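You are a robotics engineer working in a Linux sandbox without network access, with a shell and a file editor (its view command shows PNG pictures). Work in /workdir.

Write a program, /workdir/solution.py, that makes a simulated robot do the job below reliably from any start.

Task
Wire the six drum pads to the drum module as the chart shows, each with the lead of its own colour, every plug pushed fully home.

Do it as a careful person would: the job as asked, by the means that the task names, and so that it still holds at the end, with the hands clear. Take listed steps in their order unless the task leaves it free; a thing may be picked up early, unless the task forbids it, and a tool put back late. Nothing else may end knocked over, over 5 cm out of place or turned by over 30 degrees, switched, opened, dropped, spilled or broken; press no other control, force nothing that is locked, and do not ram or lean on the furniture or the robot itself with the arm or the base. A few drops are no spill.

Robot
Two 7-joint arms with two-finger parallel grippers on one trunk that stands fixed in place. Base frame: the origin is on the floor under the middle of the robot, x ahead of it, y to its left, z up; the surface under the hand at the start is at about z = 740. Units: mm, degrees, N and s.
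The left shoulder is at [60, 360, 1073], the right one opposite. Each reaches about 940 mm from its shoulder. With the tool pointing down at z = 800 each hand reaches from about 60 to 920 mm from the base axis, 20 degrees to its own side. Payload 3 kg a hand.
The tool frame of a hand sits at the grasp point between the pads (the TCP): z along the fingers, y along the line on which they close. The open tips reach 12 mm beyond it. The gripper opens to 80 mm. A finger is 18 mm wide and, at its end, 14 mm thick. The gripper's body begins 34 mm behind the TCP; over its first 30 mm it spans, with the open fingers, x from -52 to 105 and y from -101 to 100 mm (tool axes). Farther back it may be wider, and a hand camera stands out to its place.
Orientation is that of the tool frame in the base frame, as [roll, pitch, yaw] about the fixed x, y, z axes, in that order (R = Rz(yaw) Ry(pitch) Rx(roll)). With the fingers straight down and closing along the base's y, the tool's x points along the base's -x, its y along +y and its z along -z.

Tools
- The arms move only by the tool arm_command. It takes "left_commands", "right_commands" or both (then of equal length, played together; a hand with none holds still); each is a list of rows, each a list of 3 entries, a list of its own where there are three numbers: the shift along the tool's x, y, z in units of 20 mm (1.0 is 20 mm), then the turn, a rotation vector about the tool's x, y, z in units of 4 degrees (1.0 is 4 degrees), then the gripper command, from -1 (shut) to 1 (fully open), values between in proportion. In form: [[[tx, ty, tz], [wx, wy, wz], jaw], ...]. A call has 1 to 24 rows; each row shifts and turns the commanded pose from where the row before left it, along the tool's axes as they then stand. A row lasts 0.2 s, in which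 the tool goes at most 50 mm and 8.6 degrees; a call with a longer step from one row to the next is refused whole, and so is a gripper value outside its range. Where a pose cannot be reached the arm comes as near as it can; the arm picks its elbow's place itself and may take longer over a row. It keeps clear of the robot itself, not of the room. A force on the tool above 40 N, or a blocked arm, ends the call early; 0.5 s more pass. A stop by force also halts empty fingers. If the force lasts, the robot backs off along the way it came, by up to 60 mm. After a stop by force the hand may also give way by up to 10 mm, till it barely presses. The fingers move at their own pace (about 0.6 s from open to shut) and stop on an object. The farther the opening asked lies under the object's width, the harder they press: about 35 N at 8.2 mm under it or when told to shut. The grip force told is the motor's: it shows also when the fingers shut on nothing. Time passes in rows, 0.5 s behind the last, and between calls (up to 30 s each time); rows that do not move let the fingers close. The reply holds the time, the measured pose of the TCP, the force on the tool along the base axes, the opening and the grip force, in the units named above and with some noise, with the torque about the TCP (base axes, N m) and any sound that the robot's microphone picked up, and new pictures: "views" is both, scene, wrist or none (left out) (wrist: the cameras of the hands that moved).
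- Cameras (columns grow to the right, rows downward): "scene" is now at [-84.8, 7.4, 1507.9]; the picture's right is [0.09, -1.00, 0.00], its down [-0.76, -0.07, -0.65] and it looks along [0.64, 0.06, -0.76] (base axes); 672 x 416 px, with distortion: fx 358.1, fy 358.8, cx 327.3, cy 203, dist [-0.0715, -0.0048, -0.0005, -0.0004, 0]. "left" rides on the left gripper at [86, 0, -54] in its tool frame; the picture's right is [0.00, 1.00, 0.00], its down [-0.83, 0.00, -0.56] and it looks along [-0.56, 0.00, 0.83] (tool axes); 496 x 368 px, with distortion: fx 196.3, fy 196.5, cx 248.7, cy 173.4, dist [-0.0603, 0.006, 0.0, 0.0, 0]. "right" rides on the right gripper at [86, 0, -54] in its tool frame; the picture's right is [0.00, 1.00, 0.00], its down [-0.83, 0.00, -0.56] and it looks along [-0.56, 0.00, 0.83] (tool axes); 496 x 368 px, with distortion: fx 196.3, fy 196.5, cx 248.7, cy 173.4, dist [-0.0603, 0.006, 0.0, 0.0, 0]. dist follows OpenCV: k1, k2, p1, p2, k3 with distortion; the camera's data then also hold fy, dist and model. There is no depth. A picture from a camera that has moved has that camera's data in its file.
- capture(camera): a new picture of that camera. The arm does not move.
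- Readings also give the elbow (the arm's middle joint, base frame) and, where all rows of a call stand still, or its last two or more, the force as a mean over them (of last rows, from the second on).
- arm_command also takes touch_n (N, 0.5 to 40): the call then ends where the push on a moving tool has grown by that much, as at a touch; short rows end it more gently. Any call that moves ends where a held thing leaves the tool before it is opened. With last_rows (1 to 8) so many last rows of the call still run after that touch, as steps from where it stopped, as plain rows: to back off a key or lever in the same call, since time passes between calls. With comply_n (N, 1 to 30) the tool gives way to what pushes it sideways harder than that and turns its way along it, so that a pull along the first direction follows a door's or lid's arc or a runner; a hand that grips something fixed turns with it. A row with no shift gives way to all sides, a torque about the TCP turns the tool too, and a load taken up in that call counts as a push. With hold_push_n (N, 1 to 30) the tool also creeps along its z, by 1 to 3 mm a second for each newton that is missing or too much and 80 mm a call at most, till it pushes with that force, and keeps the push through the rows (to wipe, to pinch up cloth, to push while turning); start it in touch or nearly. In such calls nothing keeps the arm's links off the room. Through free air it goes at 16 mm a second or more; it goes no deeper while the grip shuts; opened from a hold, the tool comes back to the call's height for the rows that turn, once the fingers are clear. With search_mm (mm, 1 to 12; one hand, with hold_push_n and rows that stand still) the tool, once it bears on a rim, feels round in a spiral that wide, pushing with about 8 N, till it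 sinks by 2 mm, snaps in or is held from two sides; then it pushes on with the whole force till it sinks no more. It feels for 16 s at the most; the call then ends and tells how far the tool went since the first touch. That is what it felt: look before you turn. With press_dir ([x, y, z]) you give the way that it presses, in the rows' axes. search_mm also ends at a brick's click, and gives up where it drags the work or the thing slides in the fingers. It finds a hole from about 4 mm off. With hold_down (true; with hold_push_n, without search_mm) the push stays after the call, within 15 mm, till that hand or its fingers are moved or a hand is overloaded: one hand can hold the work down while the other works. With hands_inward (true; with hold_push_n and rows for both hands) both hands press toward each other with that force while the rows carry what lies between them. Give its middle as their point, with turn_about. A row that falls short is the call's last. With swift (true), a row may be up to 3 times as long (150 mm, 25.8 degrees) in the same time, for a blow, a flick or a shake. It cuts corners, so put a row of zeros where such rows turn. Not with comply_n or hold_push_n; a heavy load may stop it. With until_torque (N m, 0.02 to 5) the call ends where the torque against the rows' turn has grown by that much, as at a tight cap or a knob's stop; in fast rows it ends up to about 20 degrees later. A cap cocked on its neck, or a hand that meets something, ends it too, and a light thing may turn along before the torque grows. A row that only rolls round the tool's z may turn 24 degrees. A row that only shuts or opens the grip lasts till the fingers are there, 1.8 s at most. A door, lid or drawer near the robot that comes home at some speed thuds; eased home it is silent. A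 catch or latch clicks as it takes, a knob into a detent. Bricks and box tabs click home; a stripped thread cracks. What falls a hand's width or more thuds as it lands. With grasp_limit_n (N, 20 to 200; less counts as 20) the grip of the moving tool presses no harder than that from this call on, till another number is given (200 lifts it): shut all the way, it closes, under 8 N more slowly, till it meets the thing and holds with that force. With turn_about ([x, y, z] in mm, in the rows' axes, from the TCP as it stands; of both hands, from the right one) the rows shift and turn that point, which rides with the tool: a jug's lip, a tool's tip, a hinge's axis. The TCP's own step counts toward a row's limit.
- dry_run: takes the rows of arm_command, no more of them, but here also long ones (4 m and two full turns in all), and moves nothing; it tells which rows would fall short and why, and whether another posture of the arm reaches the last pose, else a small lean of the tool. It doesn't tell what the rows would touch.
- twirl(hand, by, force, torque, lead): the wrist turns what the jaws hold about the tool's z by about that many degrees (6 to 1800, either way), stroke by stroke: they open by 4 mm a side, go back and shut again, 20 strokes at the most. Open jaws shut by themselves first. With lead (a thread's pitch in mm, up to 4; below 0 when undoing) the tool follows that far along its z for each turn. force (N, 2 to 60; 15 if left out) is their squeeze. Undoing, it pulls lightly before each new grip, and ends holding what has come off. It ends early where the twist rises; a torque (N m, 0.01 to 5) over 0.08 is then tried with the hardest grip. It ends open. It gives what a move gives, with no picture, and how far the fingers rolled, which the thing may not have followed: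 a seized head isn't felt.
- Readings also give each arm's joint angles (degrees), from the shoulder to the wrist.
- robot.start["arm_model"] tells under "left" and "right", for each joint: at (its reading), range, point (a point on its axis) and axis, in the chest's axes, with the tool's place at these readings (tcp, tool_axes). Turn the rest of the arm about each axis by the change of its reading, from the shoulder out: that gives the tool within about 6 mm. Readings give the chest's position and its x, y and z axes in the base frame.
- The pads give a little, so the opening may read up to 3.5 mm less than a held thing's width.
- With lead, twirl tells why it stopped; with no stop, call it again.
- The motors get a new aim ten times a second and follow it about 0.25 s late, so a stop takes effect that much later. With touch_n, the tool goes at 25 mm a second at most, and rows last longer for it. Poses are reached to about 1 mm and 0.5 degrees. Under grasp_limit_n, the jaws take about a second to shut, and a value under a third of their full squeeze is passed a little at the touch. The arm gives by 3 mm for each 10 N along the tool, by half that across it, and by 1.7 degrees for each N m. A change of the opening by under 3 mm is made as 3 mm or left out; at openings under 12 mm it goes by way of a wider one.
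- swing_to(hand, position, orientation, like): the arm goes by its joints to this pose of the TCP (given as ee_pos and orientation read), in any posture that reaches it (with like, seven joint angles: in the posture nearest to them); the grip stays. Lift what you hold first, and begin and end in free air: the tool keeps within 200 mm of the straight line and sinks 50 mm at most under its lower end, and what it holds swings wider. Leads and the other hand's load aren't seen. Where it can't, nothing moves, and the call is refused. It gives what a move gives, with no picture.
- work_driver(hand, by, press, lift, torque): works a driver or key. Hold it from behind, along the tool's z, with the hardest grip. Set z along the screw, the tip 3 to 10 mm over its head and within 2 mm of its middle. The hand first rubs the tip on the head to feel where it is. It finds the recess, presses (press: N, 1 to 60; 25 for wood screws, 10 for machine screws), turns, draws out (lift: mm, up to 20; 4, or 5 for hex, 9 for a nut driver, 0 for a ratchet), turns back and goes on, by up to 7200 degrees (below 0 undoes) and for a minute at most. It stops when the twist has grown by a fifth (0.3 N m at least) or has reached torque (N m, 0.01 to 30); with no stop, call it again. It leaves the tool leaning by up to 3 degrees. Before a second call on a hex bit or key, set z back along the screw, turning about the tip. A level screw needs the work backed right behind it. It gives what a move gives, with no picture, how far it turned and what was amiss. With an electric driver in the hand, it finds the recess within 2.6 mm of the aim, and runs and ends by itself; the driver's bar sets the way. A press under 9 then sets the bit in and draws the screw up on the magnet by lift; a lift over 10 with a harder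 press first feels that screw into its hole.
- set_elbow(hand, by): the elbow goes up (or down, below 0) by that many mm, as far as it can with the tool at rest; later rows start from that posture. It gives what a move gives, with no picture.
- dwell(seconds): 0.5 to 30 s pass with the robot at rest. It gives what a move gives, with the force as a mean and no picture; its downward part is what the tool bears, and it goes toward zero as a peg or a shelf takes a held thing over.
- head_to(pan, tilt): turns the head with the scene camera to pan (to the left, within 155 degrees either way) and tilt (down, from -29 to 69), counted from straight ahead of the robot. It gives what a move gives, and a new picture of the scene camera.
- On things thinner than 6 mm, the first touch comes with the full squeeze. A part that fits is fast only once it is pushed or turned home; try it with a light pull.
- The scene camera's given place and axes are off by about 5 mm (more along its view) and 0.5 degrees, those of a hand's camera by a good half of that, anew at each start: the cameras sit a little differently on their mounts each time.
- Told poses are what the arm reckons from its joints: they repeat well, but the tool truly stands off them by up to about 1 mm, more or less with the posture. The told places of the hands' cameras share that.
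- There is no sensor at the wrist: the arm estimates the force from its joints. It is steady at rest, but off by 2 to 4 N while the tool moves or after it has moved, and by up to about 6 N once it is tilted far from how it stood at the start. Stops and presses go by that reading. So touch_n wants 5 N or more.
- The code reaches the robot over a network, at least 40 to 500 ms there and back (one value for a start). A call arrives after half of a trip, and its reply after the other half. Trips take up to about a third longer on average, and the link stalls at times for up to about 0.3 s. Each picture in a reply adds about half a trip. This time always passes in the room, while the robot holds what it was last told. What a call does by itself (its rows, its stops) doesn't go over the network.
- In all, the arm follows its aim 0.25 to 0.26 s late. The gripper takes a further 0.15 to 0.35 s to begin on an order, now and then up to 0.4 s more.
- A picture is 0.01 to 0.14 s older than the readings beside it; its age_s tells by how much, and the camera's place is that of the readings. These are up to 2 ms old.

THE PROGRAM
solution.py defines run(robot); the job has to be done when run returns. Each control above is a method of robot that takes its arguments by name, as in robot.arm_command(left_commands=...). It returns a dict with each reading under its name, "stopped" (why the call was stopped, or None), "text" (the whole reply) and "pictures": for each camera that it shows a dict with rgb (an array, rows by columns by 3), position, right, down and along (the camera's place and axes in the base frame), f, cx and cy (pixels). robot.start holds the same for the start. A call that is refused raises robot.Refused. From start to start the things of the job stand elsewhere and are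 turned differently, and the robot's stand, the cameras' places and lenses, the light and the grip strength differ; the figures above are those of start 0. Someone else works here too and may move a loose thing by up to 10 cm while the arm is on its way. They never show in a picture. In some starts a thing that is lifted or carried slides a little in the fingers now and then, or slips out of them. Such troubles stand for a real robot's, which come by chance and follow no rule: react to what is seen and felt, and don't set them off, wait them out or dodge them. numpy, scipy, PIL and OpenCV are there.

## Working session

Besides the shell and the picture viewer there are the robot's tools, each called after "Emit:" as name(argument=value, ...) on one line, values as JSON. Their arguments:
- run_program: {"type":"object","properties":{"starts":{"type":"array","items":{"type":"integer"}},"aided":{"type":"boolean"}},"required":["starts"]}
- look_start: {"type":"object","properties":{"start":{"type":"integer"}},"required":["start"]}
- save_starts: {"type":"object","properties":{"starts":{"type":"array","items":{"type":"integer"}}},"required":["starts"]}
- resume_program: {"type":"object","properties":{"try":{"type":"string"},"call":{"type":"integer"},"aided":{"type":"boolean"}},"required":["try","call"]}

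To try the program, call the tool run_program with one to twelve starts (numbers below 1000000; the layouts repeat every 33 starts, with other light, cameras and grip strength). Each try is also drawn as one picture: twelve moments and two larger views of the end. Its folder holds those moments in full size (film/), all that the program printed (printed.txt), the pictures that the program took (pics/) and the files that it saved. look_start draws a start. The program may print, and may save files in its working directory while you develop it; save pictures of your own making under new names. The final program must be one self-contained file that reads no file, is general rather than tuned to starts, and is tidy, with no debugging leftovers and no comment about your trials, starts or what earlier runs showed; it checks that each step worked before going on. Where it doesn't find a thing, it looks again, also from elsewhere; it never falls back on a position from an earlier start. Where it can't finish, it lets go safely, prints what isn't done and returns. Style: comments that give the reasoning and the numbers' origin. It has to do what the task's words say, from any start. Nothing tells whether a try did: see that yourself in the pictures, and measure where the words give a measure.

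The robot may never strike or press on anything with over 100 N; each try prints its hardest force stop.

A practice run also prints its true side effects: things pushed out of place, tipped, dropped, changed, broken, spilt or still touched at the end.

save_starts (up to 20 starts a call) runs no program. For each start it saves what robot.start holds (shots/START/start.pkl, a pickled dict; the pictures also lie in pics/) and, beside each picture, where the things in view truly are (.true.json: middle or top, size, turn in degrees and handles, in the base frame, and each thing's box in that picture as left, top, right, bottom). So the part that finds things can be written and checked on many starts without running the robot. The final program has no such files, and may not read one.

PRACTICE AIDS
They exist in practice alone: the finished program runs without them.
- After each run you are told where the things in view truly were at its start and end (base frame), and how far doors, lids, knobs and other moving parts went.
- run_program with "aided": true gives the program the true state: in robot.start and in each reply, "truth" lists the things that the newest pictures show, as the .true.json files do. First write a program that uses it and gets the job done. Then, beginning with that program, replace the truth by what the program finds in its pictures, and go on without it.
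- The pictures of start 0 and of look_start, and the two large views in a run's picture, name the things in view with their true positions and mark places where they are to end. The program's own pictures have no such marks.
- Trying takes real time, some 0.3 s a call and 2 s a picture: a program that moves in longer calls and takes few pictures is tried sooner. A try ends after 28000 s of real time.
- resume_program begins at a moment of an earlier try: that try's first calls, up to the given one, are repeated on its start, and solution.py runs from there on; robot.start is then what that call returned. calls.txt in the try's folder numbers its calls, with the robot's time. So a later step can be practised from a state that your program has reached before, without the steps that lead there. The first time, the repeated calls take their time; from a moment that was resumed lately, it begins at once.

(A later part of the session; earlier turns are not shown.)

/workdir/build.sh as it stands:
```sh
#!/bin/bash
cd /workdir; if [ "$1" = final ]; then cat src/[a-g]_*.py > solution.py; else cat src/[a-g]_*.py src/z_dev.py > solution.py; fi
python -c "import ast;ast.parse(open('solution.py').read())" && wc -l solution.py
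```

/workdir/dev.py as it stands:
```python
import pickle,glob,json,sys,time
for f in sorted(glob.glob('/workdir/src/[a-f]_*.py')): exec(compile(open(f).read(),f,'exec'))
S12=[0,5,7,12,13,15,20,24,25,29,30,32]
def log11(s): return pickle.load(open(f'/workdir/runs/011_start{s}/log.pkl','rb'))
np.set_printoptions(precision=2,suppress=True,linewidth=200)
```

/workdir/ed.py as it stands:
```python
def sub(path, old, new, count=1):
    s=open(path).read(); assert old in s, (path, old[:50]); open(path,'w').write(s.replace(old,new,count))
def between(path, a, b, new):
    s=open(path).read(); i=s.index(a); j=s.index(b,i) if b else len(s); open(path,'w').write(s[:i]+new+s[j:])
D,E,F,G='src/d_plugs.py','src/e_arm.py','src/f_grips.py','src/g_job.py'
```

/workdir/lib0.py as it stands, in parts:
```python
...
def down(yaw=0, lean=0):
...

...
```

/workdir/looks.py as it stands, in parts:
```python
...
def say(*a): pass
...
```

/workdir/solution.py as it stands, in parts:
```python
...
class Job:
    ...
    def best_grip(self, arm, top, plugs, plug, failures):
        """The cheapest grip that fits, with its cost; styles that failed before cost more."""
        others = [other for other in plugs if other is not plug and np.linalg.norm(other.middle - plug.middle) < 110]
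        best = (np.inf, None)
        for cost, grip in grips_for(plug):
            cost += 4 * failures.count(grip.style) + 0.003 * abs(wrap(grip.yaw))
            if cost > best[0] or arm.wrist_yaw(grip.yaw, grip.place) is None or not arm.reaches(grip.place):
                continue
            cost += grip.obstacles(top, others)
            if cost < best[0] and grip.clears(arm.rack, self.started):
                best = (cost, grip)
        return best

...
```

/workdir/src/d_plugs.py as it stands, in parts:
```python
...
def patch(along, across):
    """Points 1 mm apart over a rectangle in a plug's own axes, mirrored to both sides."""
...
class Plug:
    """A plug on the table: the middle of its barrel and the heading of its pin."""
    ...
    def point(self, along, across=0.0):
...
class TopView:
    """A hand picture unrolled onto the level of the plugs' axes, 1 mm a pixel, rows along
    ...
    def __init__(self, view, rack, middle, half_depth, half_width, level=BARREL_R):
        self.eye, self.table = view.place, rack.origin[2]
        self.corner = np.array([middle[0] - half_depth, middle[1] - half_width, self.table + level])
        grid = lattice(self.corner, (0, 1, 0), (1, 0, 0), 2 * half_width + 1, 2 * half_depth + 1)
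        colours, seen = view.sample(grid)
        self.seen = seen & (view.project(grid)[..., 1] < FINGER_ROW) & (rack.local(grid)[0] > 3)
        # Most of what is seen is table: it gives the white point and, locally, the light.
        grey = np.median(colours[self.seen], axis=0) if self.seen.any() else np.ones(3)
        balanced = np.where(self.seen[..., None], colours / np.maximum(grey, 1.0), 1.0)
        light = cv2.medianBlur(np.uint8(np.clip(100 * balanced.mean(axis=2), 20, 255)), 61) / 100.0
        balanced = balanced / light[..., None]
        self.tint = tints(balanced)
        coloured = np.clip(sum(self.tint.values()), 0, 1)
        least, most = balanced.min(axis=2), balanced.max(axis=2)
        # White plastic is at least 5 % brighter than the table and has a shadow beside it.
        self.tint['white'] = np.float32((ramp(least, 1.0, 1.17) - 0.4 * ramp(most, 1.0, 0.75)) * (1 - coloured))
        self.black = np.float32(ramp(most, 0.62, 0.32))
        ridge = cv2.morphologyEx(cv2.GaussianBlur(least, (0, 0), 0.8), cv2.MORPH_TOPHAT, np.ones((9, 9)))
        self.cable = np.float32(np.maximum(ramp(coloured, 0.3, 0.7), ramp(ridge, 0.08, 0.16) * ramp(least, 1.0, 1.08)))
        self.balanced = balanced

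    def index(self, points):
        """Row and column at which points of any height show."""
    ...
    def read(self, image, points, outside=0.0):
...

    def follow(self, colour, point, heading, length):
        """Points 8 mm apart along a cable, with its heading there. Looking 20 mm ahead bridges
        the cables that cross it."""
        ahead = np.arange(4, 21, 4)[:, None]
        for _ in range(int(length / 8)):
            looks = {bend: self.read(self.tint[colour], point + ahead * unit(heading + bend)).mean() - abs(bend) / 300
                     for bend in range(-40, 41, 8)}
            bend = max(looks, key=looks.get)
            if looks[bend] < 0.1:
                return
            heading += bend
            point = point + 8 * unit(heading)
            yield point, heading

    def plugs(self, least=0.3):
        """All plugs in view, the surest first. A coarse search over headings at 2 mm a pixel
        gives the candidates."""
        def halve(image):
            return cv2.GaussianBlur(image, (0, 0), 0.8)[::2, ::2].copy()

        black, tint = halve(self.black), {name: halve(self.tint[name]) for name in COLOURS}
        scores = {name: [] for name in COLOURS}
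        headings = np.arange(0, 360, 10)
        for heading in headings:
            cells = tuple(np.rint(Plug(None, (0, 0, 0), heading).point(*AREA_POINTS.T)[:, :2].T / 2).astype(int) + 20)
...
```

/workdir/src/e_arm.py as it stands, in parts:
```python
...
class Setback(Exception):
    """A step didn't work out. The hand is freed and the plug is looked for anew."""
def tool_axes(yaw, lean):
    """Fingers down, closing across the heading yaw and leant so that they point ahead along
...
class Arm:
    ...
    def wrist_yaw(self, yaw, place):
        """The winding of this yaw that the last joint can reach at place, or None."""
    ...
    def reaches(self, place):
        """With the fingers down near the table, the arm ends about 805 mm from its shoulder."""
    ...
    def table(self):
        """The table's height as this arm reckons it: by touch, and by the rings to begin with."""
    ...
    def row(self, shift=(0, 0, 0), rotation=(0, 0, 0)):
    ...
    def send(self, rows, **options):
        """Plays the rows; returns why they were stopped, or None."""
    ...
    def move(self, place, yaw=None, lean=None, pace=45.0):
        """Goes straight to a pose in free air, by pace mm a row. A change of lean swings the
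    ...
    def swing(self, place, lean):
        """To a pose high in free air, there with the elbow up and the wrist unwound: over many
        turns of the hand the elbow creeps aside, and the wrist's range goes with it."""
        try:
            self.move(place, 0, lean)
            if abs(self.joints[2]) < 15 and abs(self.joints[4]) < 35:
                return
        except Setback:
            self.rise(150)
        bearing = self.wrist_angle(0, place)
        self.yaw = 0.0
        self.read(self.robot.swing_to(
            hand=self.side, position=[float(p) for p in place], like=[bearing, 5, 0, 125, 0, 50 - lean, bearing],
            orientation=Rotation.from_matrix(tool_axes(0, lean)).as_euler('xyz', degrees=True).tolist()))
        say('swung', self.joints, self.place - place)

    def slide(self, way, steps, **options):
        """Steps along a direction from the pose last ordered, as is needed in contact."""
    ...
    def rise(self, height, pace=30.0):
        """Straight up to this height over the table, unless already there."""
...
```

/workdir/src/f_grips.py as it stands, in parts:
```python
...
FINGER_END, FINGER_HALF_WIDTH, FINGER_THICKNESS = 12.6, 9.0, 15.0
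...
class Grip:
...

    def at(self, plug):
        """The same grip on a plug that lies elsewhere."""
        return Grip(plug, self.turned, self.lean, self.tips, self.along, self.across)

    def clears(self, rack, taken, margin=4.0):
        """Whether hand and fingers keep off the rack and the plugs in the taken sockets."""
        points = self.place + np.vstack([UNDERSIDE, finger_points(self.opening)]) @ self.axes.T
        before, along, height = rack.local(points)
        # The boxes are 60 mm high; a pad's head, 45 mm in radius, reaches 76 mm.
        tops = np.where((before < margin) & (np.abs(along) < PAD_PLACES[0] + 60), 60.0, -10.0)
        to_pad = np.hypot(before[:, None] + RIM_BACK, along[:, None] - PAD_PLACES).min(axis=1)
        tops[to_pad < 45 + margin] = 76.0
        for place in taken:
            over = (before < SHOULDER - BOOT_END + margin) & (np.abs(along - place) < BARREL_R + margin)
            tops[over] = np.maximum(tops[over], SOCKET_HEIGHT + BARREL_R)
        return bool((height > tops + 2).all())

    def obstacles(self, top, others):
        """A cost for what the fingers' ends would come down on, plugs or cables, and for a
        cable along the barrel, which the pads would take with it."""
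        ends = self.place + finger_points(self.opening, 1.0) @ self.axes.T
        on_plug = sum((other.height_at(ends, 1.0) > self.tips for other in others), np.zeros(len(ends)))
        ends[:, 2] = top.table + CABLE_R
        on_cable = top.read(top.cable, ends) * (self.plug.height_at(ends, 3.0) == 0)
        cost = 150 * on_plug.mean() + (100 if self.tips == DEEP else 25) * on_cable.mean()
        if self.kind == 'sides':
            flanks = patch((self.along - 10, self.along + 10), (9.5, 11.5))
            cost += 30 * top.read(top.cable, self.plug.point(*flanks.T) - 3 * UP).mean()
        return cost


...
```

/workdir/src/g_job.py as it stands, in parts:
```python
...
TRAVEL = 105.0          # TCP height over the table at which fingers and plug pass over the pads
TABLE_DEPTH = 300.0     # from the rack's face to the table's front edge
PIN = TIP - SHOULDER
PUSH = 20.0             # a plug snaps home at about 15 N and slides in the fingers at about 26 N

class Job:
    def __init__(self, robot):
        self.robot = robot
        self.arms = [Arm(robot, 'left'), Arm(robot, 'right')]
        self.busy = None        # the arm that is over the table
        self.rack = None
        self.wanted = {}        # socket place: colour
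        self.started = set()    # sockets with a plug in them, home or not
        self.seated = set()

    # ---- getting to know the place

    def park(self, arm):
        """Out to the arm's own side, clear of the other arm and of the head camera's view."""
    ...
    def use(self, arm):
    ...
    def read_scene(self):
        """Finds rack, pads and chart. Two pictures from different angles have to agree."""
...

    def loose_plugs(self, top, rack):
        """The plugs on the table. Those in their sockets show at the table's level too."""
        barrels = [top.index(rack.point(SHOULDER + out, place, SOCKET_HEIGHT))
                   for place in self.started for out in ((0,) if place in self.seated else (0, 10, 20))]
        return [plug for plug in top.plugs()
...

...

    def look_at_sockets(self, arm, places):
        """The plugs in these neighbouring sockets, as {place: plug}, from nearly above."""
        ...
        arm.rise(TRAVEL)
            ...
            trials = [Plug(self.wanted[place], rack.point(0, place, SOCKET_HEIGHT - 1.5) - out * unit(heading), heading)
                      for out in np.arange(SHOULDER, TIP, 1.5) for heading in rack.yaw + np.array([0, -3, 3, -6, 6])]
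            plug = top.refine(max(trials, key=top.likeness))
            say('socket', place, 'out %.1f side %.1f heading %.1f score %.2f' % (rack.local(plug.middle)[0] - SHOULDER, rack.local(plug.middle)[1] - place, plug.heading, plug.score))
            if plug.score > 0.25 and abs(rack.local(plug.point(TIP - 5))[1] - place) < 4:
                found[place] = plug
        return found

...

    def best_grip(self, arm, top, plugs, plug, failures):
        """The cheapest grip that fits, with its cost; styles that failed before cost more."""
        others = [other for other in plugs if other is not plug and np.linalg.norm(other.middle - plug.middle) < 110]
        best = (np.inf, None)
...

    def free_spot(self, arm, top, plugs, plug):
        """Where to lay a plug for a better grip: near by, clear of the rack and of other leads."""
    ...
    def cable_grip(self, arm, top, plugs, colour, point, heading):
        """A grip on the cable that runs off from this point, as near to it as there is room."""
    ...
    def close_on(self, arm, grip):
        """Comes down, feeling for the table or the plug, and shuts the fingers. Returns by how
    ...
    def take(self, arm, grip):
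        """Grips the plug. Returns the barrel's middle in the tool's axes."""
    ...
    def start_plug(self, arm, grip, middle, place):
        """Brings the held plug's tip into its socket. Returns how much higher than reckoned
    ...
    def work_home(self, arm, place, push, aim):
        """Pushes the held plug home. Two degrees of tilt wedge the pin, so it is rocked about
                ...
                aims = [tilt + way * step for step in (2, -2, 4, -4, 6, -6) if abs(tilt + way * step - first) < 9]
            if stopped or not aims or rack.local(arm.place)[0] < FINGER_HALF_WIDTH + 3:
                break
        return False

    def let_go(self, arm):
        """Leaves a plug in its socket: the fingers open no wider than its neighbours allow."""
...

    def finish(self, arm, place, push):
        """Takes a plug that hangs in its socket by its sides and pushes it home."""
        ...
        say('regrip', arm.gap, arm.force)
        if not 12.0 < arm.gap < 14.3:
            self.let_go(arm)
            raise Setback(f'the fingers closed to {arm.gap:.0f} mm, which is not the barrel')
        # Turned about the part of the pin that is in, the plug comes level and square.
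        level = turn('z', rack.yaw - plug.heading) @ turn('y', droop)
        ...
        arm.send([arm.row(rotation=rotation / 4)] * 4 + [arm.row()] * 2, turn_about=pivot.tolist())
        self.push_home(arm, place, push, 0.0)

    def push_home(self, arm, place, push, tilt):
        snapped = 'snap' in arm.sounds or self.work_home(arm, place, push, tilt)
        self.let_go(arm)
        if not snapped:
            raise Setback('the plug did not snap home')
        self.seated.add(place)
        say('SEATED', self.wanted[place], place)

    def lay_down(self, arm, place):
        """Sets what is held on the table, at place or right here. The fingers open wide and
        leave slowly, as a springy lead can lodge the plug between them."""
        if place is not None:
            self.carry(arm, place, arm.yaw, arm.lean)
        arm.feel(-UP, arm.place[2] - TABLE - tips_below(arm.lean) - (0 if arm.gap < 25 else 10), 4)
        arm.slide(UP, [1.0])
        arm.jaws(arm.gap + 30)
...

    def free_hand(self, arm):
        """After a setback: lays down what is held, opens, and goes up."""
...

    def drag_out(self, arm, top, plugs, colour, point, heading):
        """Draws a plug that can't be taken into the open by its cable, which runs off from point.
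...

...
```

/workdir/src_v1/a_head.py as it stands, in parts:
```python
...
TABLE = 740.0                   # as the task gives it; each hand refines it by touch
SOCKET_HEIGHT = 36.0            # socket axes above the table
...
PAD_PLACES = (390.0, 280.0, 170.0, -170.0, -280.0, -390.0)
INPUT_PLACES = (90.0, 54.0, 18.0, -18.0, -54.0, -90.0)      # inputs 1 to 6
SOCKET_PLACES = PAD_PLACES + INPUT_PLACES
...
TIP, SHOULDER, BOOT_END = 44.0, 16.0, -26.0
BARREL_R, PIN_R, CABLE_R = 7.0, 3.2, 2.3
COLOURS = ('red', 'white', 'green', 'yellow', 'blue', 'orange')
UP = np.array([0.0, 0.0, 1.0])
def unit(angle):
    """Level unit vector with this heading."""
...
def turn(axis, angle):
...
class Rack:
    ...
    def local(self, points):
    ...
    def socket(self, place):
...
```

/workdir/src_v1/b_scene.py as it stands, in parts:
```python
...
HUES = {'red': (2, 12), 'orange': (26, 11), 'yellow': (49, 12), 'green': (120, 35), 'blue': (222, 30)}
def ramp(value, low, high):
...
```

View /workdir/v/a.png

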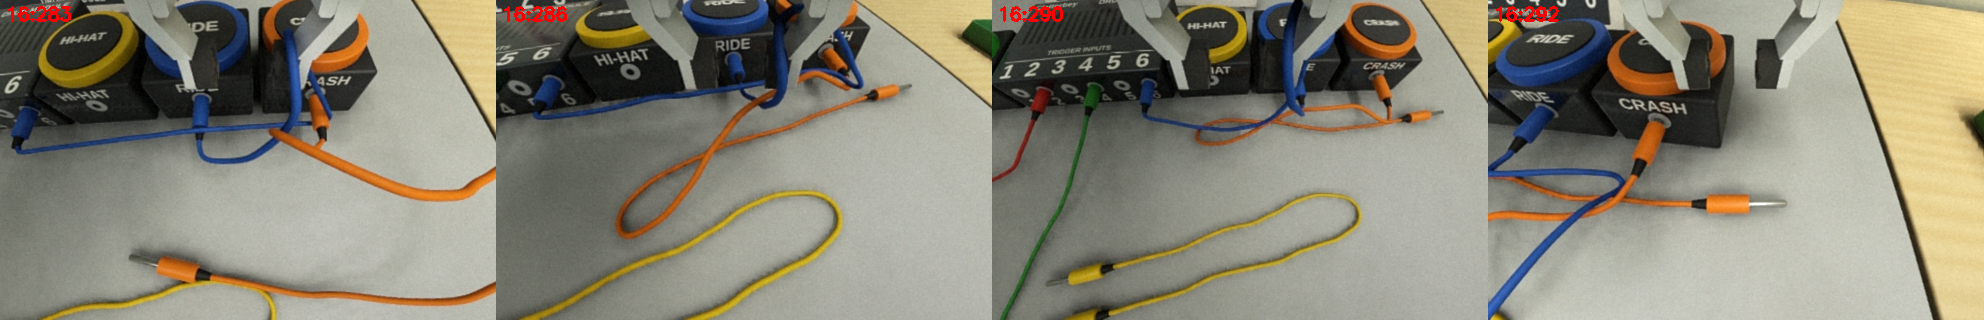

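```bash
cd /workdir && cp -r src src_v3 && python - <<'E'
from ed import *
# ---- perception
sub(D, """        self.cable = np.float32(np.maximum(ramp(coloured, 0.3, 0.7), ramp(ridge, 0.08, 0.16) * ramp(least, 1.0, 1.08)))
        self.balanced = balanced
""", """        self.white_cable = np.float32(ramp(ridge, 0.08, 0.16) * ramp(least, 1.0, 1.08) * ramp(coloured, 0.4, 0.1))
        self.cable = np.float32(np.maximum(ramp(coloured, 0.3, 0.7), self.white_cable))
""")
sub(D, """    def follow(self, colour""", '''    def covering(self, plug, start, end):
        """How many square millimetres of cable lie over this stretch of the plug's axis. One
        that crosses it makes 30 or more."""
        points = plug.point(*patch((start, end), (0.5, 3.5)).T)
        over = sum(self.read(self.tint[name], points).sum() for name in HUES if name != plug.colour)
        # Its own colour doesn't show on the barrel, nor white on the pin: they show to both sides.
        sides = plug.point(*patch((start, end), (9.5, 14.5)).T)
        for image in (self.white_cable, self.tint[plug.colour] * (plug.colour != 'white')):
            over += 1.5 * self.read(image, sides).reshape(2, -1).sum(axis=1).min()
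        return over

    def follow(self, colour''')
sub(D, "    def plugs(self, least=0.3):\n        \"\"\"All plugs in view, the surest first.", "    def plugs(self, least):\n        \"\"\"All plugs in view with at least this likeness, the surest first.")
sub(D, """the surest first. A coarse search over headings at 2 mm a pixel
        gives the candidates.""", """the surest first. A coarse search over
        headings at 2 mm a pixel gives the candidates.""")
# ---- grips
between(F, "    def at(self, plug):", "    def clears(", "")
sub(F, """            cost += 30 * top.read(top.cable, self.plug.point(*flanks.T) - 3 * UP).mean()
        return cost""", """            return cost + 30 * top.read(top.cable, self.plug.point(*flanks.T) - 3 * UP).mean()
        return cost + top.covering(self.plug, BOOT_END - 10, -SHOULDER)""")
# ---- arm
sub(E, """        self.read(self.robot.swing_to(
            hand=self.side, position=[float(p) for p in place], like=[bearing, 5, 0, 125, 0, 50 - lean, bearing],
            orientation=Rotation.from_matrix(tool_axes(0, lean)).as_euler('xyz', degrees=True).tolist()))
""", """        try:
            stopped = self.read(self.robot.swing_to(
                hand=self.side, position=[float(p) for p in place], like=[bearing, 5, 0, 125, 0, 50 - lean, bearing],
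                orientation=Rotation.from_matrix(tool_axes(0, lean)).as_euler('xyz', degrees=True).tolist()))
        except self.robot.Refused as refusal:
            stopped = self.send([self.row()]) or str(refusal)
        if stopped:
            raise Setback(stopped)
""")
# ---- job
sub(G, """PUSH = 20.0 """, """SURE, FAINT = 0.3, 0.12     # likenesses: of a plug in plain view, and of one half hidden by a cable
TRIES = 12              # for each socket
PUSH = 20.0 """)
sub(G, """        self.seated = set()
""", """        self.seated = set()
        self.loose = {}         # colour: its plugs on the table, as last seen
        self.tried = {place: [] for place in SOCKET_PLACES}     # what was tried for each socket
        self.tries = dict.fromkeys(SOCKET_PLACES, 0)
""")
between(G, "    def loose_plugs(", "    def look_at_sockets(", '''    def loose_plugs(self, top, rack, least=SURE):
        """The plugs on the table. Those in their sockets show at the table's level too, and
        so does their boot with the cable behind it, which is like a faint plug in reverse."""
        taken = [top.index(rack.point(before, place, SOCKET_HEIGHT))
                 for place in self.started for before in ((16, 50) if place in self.seated else (16, 26, 36, 50))]
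        return [plug for plug in top.plugs(least)
                if rack.local(plug.middle)[0] < TABLE_DEPTH + 5
                and all(np.linalg.norm(top.index(plug.middle) - spot) > 14 for spot in taken)]

    def survey(self, arm, along=150):
        """The table from 300 mm above, some 650 mm of it, about this far to the arm's side."""
        along *= arm.sign
        arm.rise(TRAVEL)
        arm.swing(arm.rack.point(115, along, 220), -20)
        top = TopView(arm.look(), arm.rack, arm.rack.point(160, along, 0), 170, 360)
        plugs = self.loose_plugs(top, arm.rack)
        for colour in COLOURS:
            missing = sum(self.wanted[place] == colour for place in SOCKET_PLACES if place not in self.started)
            own = [plug for plug in plugs if plug.colour == colour][:missing]
            if own or not missing or self.side_of(colour) == arm.sign:
                self.loose[colour] = own
        return top, plugs

    def search(self, arm, colour, count):
        """Looks for a missing plug from other places. Failing that, it offers one of the faint
        likenesses, another at each count. Returns the survey and the plugs in it."""
        for along in (330, -120, 0, 200):
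            top, plugs = self.survey(arm, along)
            if self.loose[colour]:
                return top, plugs
        faint = [plug for plug in self.loose_plugs(top, arm.rack, FAINT) if plug.colour == colour]
        self.loose[colour] = faint[count % 3:][:1]
        return top, plugs

    def look_closely(self, arm, plug, yaw):
        """The plug again, from 160 mm above and nearly straight down."""
        place = plug.middle + 35 * unit(yaw)
        place[2] = TABLE + TRAVEL
        arm.rise(TRAVEL)
        arm.move(place, yaw, 0)
        top = TopView(arm.look(), arm.rack, plug.middle, 100, 100)
        plugs = self.loose_plugs(top, arm.rack, FAINT)
        for seen in plugs:
            if seen.colour == plug.colour and np.linalg.norm(seen.middle - plug.middle) < 15:
                return top, [other for other in plugs if other.score > SURE], seen
        raise Setback(f'the {plug.colour} plug is no longer there')

''')
sub(G, "np.array([0, -3, 3, -6, 6])]", "np.array([0, -3, 3, -6, 6, -9, 9])]")
sub(G, """            if plug.score > 0.25 and abs(rack.local(plug.point(TIP - 5))[1] - place) < 4:
""", """            # Its axis has to meet the face at the hole, within the pin's length.
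            before = rack.local(plug.middle)[0]
            if plug.score > 0.25 and before < TIP + 1 and abs(rack.local(plug.point(before))[1] - place) < 5:
""")
between(G, "    def best_grip(", "        others = [", '''    def side_of(self, colour):
        """1 if this colour's pad is on the left, else -1."""
        return next(np.sign(place) for place in PAD_PLACES if self.wanted[place] == colour)

    def arm_for(self, place):
        """The arm on the side of the lead's pad, unless only the other reaches the socket."""
        own, other = self.arms[::int(self.side_of(self.wanted[place]))]
        return own if own.reaches(self.rack.point(SHOULDER, place, 0)) else other

    def harm(self, plug, place):
        """How badly this plug's cable, once in the socket, would lie over the other loose plugs.
        It comes 60 mm straight out and then curves to where it lay before. A plug buried close
        to the rack is the worst, as the hand can hardly get at it or its cable there."""
        side = self.side_of(plug.colour)
        before, along, _ = self.rack.local(plug.point(-110))
        joint = (max(before, 130), side * max(side * along, side * place + 50))
        strand = np.vstack([np.linspace((0, place), (60, place), 7), np.linspace((60, place), joint, 25)])
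        spots = [self.rack.local(other.point(5))[:2] for plugs in self.loose.values() for other in plugs if other is not plug]
        return sum(ramp(np.linalg.norm(strand - spot, axis=1).min(), 75, 40) * (8 if spot[0] < 115 else 2) for spot in spots)

    def delay(self, place):
        """The socket with the least delay has its turn. Pads go first, the outer ones before the
        inner, and then inputs from the middle outwards: so no plug is carried back over a lead
        that its own cable runs under, which would hook that lead."""
        colour = self.wanted[place]
        if place in self.started:
            return -9 + self.tries[place]
        outwards = self.side_of(colour) * place / 110
        return ((-outwards if place in PAD_PLACES else 1 + outwards) + max(self.tries[place] - 2, 0)
                + min((self.harm(plug, place) for plug in self.loose.get(colour, [])), default=0))

    def best_grip(self, arm, top, plugs, plug, failures):
        """The cheapest grip that fits, with its cost; styles that failed before cost more. A
        cable over barrel or pin would be carried along and pinched at the socket."""
        if plug.score < SURE or top.covering(plug, -14, TIP) > 22:
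            return np.inf, None
''')
sub(G, """        if not 12.0 < arm.gap < 14.3:
            self.let_go(arm)
            raise Setback(f'the fingers closed to {arm.gap:.0f} mm, which is not the barrel')
""", """        if not 12.0 < arm.gap < 15.0:
            if arm.gap < 5:
                self.started.discard(place)
            self.let_go(arm)
            raise Setback('the fingers missed the barrel')
""")
between(G, "    def push_home(", "    def lay_down(", '''    def push_home(self, arm, place, push, tilt):
        """A plug that won't go home is drawn out again, to shed whatever is in its way."""
        if 'snap' in arm.sounds or self.work_home(arm, place, push, tilt):
            self.let_go(arm)
            self.seated.add(place)
            say('SEATED', self.wanted[place], place)
            return
        self.tried[place].append('push')
        if arm.slide(-arm.rack.inward, [2] * 22):
            self.let_go(arm)
        else:
            self.started.discard(place)
        raise Setback('the plug did not snap home')

''')
sub(G, """            if stopped or not aims or rack.local(arm.place)[0] < FINGER_HALF_WIDTH + 3:
                break
        return False""", """            if stopped or not aims or rack.local(arm.place)[0] < FINGER_HALF_WIDTH + 3:
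                break
        arm.send([arm.row(rotation=(0, (first - tilt) / 4, 0))] * 4, turn_about=pivot.tolist())
        return 'snap' in arm.sounds""")
between(G, "    def drag_out(", "", '''    def pluck(self, arm, top, plugs, plug):
        """Draws a plug that can't be taken out by its cable, and lays it in the open. The pull
        ends at 8 N, far less than would draw the lead's other plug."""
        rack, boot = arm.rack, plug.point(BOOT_END)
        grip = self.cable_grip(arm, top, plugs, plug.colour, boot, plug.heading + 180)
        if grip is None:
            raise Setback(f'the {plug.colour} lead lies out of reach')
        way = grip.plug.middle - boot
        length = np.linalg.norm(way)
        way = way / length
        say('DRAG', np.round(rack.local(plug.middle)[:2]), round(plug.heading), 'at', round(length), round(grip.yaw))
        self.close_on(arm, grip)
        if not CABLE_R < arm.gap < 4 * CABLE_R:
            raise Setback('the fingers missed the cable')

        def in_the_open(point):
            before, along, _ = rack.local(point)
            return rack.point(np.clip(before, 130, TABLE_DEPTH - 40), np.clip(along, -480, 480), 70)

        # Backwards by the plug's length and more, so that it slips from under what lies on it.
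        arm.slide(UP, [5, 8])
        if arm.slide(in_the_open(grip.place + 90 * way) - arm.place, [1 / 24] * 24, touch_n=8):
            return self.lay_down(arm, None)
        self.lay_down(arm, in_the_open(self.free_spot(arm, top, plugs, plug) + (min(length, 80) - BOOT_END) * way))

    def over_the_edge(self, arm, top, colour, count):
        """A plug that hangs off the table shows only by its cable at the front edge."""
        edge = arm.rack.point(TABLE_DEPTH - 15, np.arange(-500, 501, 2), BARREL_R)
        tint = top.read(top.tint[colour], edge)
        crossings = edge[(tint > 0.4) & (tint == ndimage.maximum_filter(tint, 9))]
        if not len(crossings):
            raise Setback(f'no loose {colour} plug is in sight')
        return Plug(colour, crossings[count % len(crossings)] + BOOT_END * arm.rack.inward, arm.rack.yaw + 180)

    def fetch(self, arm, place, wide, all_plugs):
        """Puts a loose plug into this socket, or else lays it more handily."""
        colour, rack, failures = self.wanted[place], arm.rack, self.tried[place]
        if not self.loose.get(colour):
            wide, all_plugs = self.search(arm, colour, failures.count('search'))
            failures.append('search')
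        if not self.loose[colour]:
            return self.pluck(arm, wide, all_plugs, self.over_the_edge(arm, wide, colour, failures.count('search')))

        def turn_of(plug):
            """Nearest to the rack first, which leaves the other uncovered, unless that one is about to fall."""
            before = rack.local(plug.middle)[0]
            return min(self.best_grip(arm, wide, all_plugs, plug, failures)[0], 15) + before / 6 - 20 * (before > TABLE_DEPTH - 25)

        plug = min(self.loose[colour], key=turn_of)
        cost, grip = self.best_grip(arm, wide, all_plugs, plug, failures)
        say(colour, place, [(np.round(arm.rack.local(p.middle)[:2]), round(p.heading), round(p.score, 2)) for p in self.loose[colour]], '%.1f' % cost)
        top, plugs, plug = self.look_closely(arm, plug, arm.wrist_yaw(grip.yaw, grip.place) if grip else rack.yaw)
        cost, grip = self.best_grip(arm, top, plugs, plug, failures)
        if cost > 14 + 5 * failures.count('pluck'):
            say('pluck', 'cost %.1f cover %.0f score %.2f' % (cost, top.covering(plug, -14, TIP), plug.score))
            failures[:] = [failure for failure in failures if not isinstance(failure, tuple)] + ['pluck']
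            return self.pluck(arm, wide, all_plugs, plug)
        say('close', np.round(arm.rack.local(plug.middle)[:2], 1), round(plug.heading), round(plug.score, 2), grip.kind, 'turned', grip.turned, 'lean', grip.lean, 'tips %.1f' % grip.tips, grip.along, grip.across, 'cost %.1f' % cost)
        failures.append(grip.style)
        middle = self.take(arm, grip)
        if not grip.plugs_in:
            self.lay_down(arm, self.free_spot(arm, wide, all_plugs, plug))
            failures.pop()
            return
        higher = self.start_plug(arm, grip, middle, place)
        if grip.kind == 'sides':
            # A hand that had to go higher holds the plug tip down.
            self.push_home(arm, place, -np.degrees(higher / (TIP - grip.along)))
        else:
            self.let_go(arm)

    # ---- the whole

    def step(self, places):
        """One try at the socket whose turn it is. A change of arms has to be worth its while."""
        place = min(places, key=lambda place: self.delay(place) - 2.1 * (self.arm_for(place) is self.busy))
        arm = self.arm_for(place)
        arm.sounds = ''
        try:
            self.use(arm)
            if place in self.started:
                return self.finish(arm, place)
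            top, plugs = self.survey(arm)
            place = min((place for place in places if self.arm_for(place) is arm and place not in self.started), key=self.delay)
            say('turn', place, {p: round(float(self.delay(p)), 1) for p in places})
            self.fetch(arm, place, top, plugs)
        finally:
            self.tries[place] += 1

    def check(self):
        """Looks at every socket, and at a doubtful one again from straight above. What isn't
        home is struck off, to be done again. A plug that is home measures up to 2 mm out."""
        for places in sorted((PAD_PLACES[:3], INPUT_PLACES, PAD_PLACES[3:]), key=lambda places: self.busy.sign * -places[0]):
            arm = self.arms[places[0] < 0]
            self.use(arm)
            plugs = self.look_at_sockets(arm, places)
            for place in self.seated.intersection(places):
                for look in range(2):
                    if place in plugs and arm.rack.local(plugs[place].middle)[0] < SHOULDER + 2.8:
                        break
                    if look:
                        say('CHECK FAILED', place)
                        self.seated.discard(place)
                    else:
                        plugs.pop(place, None)
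                        plugs.update(self.look_at_sockets(arm, [place]))

    def open_sockets(self):
        return [place for place in SOCKET_PLACES if place not in self.seated and self.tries[place] < TRIES]

    def do(self):
        self.read_scene()
        for _ in range(TRIES * len(SOCKET_PLACES) + 5):
            try:
                if not self.open_sockets():
                    self.check()
                if not self.open_sockets():
                    break
                self.step(self.open_sockets())
            except Setback as setback:
                say(f'SETBACK: {setback}')
                self.free_hand(self.busy)
        for arm in self.arms:
            self.park(arm)
        say('DONE', len(self.seated))


def run(robot):
    Job(robot).do()
''')
sub(G, "def finish(self, arm, place, push):", "def finish(self, arm, place):")
sub(G, "self.push_home(arm, place, push, 0.0)", "self.push_home(arm, place, 0.0)")
sub(G, "def push_home(self, arm, place, push, tilt):", "def push_home(self, arm, place, tilt):")
sub(G, "        if 'snap' in arm.sounds or self.work_home(arm, place, push, tilt):", "        push = PUSH + 4 * ('push' in self.tried[place])\n        if 'snap' in arm.sounds or self.work_home(arm, place, push, tilt):")
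E
./build.sh; cat > t15.py <<'E'
from looks import *
L=pickle.load(open('closes.pkl','rb'))
o=[]
for name,colour,v,rack,plug in L:
    top=TopView(v,rack,plug.middle,100,100); o.append((round(top.covering(plug,-14,TIP)),round(top.covering(plug,-36,-16)),name[1:]))
print(sorted(x for x in o if 8<x[0]<45)); print(sorted((x[1],x[2]) for x in o if x[0]<22 and x[1]>3))
E
python t15.py
```

```text
1225 solution.py
[(14, 0, '17:20:107'), (14, 0, '17:7:104'), (20, 0, '19:11:273'), (20, 15, '19:4:283'), (21, 10, '19:17:380'), (36, 0, '19:8:350'), (40, 1, '19:11:259'), (41, 0, '19:14:332')]
[(5, '17:7:480'), (6, '19:10:479'), (7, '17:12:350'), (8, '19:10:446'), (8, '19:11:435'), (9, '17:0:446'), (9, '17:12:114'), (10, '17:12:122'), (10, '19:17:380'), (13, '17:20:66'), (15, '19:4:283'), (20, '19:6:191'), (26, '17:0:262'), (34, '19:3:262'), (37, '17:12:297'), (39, '19:3:190'), (43, '19:18:323'), (43, '19:6:318'), (46, '19:3:167'), (47, '19:10:182'), (48, '19:16:183'), (50, '19:10:555'), (60, '17:20:547'), (62, '19:10:194'), (67, '19:10:206'), (71, '17:20:538'), (74, '19:10:172')]
```

```bash
cd /workdir && python - <<'E'
from ed import *
sub(D, "points = plug.point(*patch((start, end), (0.5, 3.5)).T)\n        over = sum(", "points = plug.point(*patch((start, end), (0.5, 2.5)).T)\n        over = sum(")
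sub(D, "that crosses it makes 30 or more.", "that crosses it makes 25 or more.")
sub(D, "over += 1.5 * self.read", "over += self.read")
sub(F, "return cost + top.covering(self.plug, BOOT_END - 10, -SHOULDER)", "return cost + min(top.covering(self.plug, BOOT_END - 10, -SHOULDER), 20)")
sub(G, """        if plug.score < SURE or top.covering(plug, -14, TIP) > 22:
            return np.inf, None
""", """        covered = plug.score < SURE or top.covering(plug, -SHOULDER, TIP) > 16
""")
sub(G, "cost += 4 * failures.count(grip.style)", "cost += 25 * covered + 4 * failures.count(grip.style)")
sub(G, "top.covering(plug, -14, TIP), plug.score", "top.covering(plug, -16, TIP), plug.score")
sub('t15.py','-14','-16')
E
./build.sh; python t15.py; python -m pyflakes solution.py 2>&1 | head
```

```text
1224 solution.py
[(10, 0, '17:20:107'), (10, 29, '19:3:190'), (14, 0, '19:11:273'), (26, 0, '19:8:350'), (27, 11, '19:4:283'), (28, 7, '19:17:380'), (30, 0, '19:14:332'), (30, 1, '19:11:259'), (36, 0, '19:6:252'), (37, 0, '17:7:294'), (37, 55, '19:10:520'), (39, 0, '17:0:217'), (39, 0, '17:20:373'), (41, 0, '19:6:266'), (41, 0, '19:6:289'), (41, 57, '19:10:530'), (43, 0, '19:6:278'), (43, 67, '19:10:512'), (44, 0, '19:17:284')]
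[(6, '17:0:446'), (13, '19:6:191'), (19, '17:0:262'), (25, '19:3:262'), (29, '17:12:297'), (29, '19:3:190'), (32, '19:18:323'), (32, '19:6:318'), (33, '19:10:555'), (33, '19:3:167'), (35, '19:10:182'), (36, '19:16:183'), (45, '17:20:547'), (48, '19:10:194'), (52, '19:10:206'), (54, '17:20:538'), (58, '19:10:172')]
python3.13: No module named pyflakes
```

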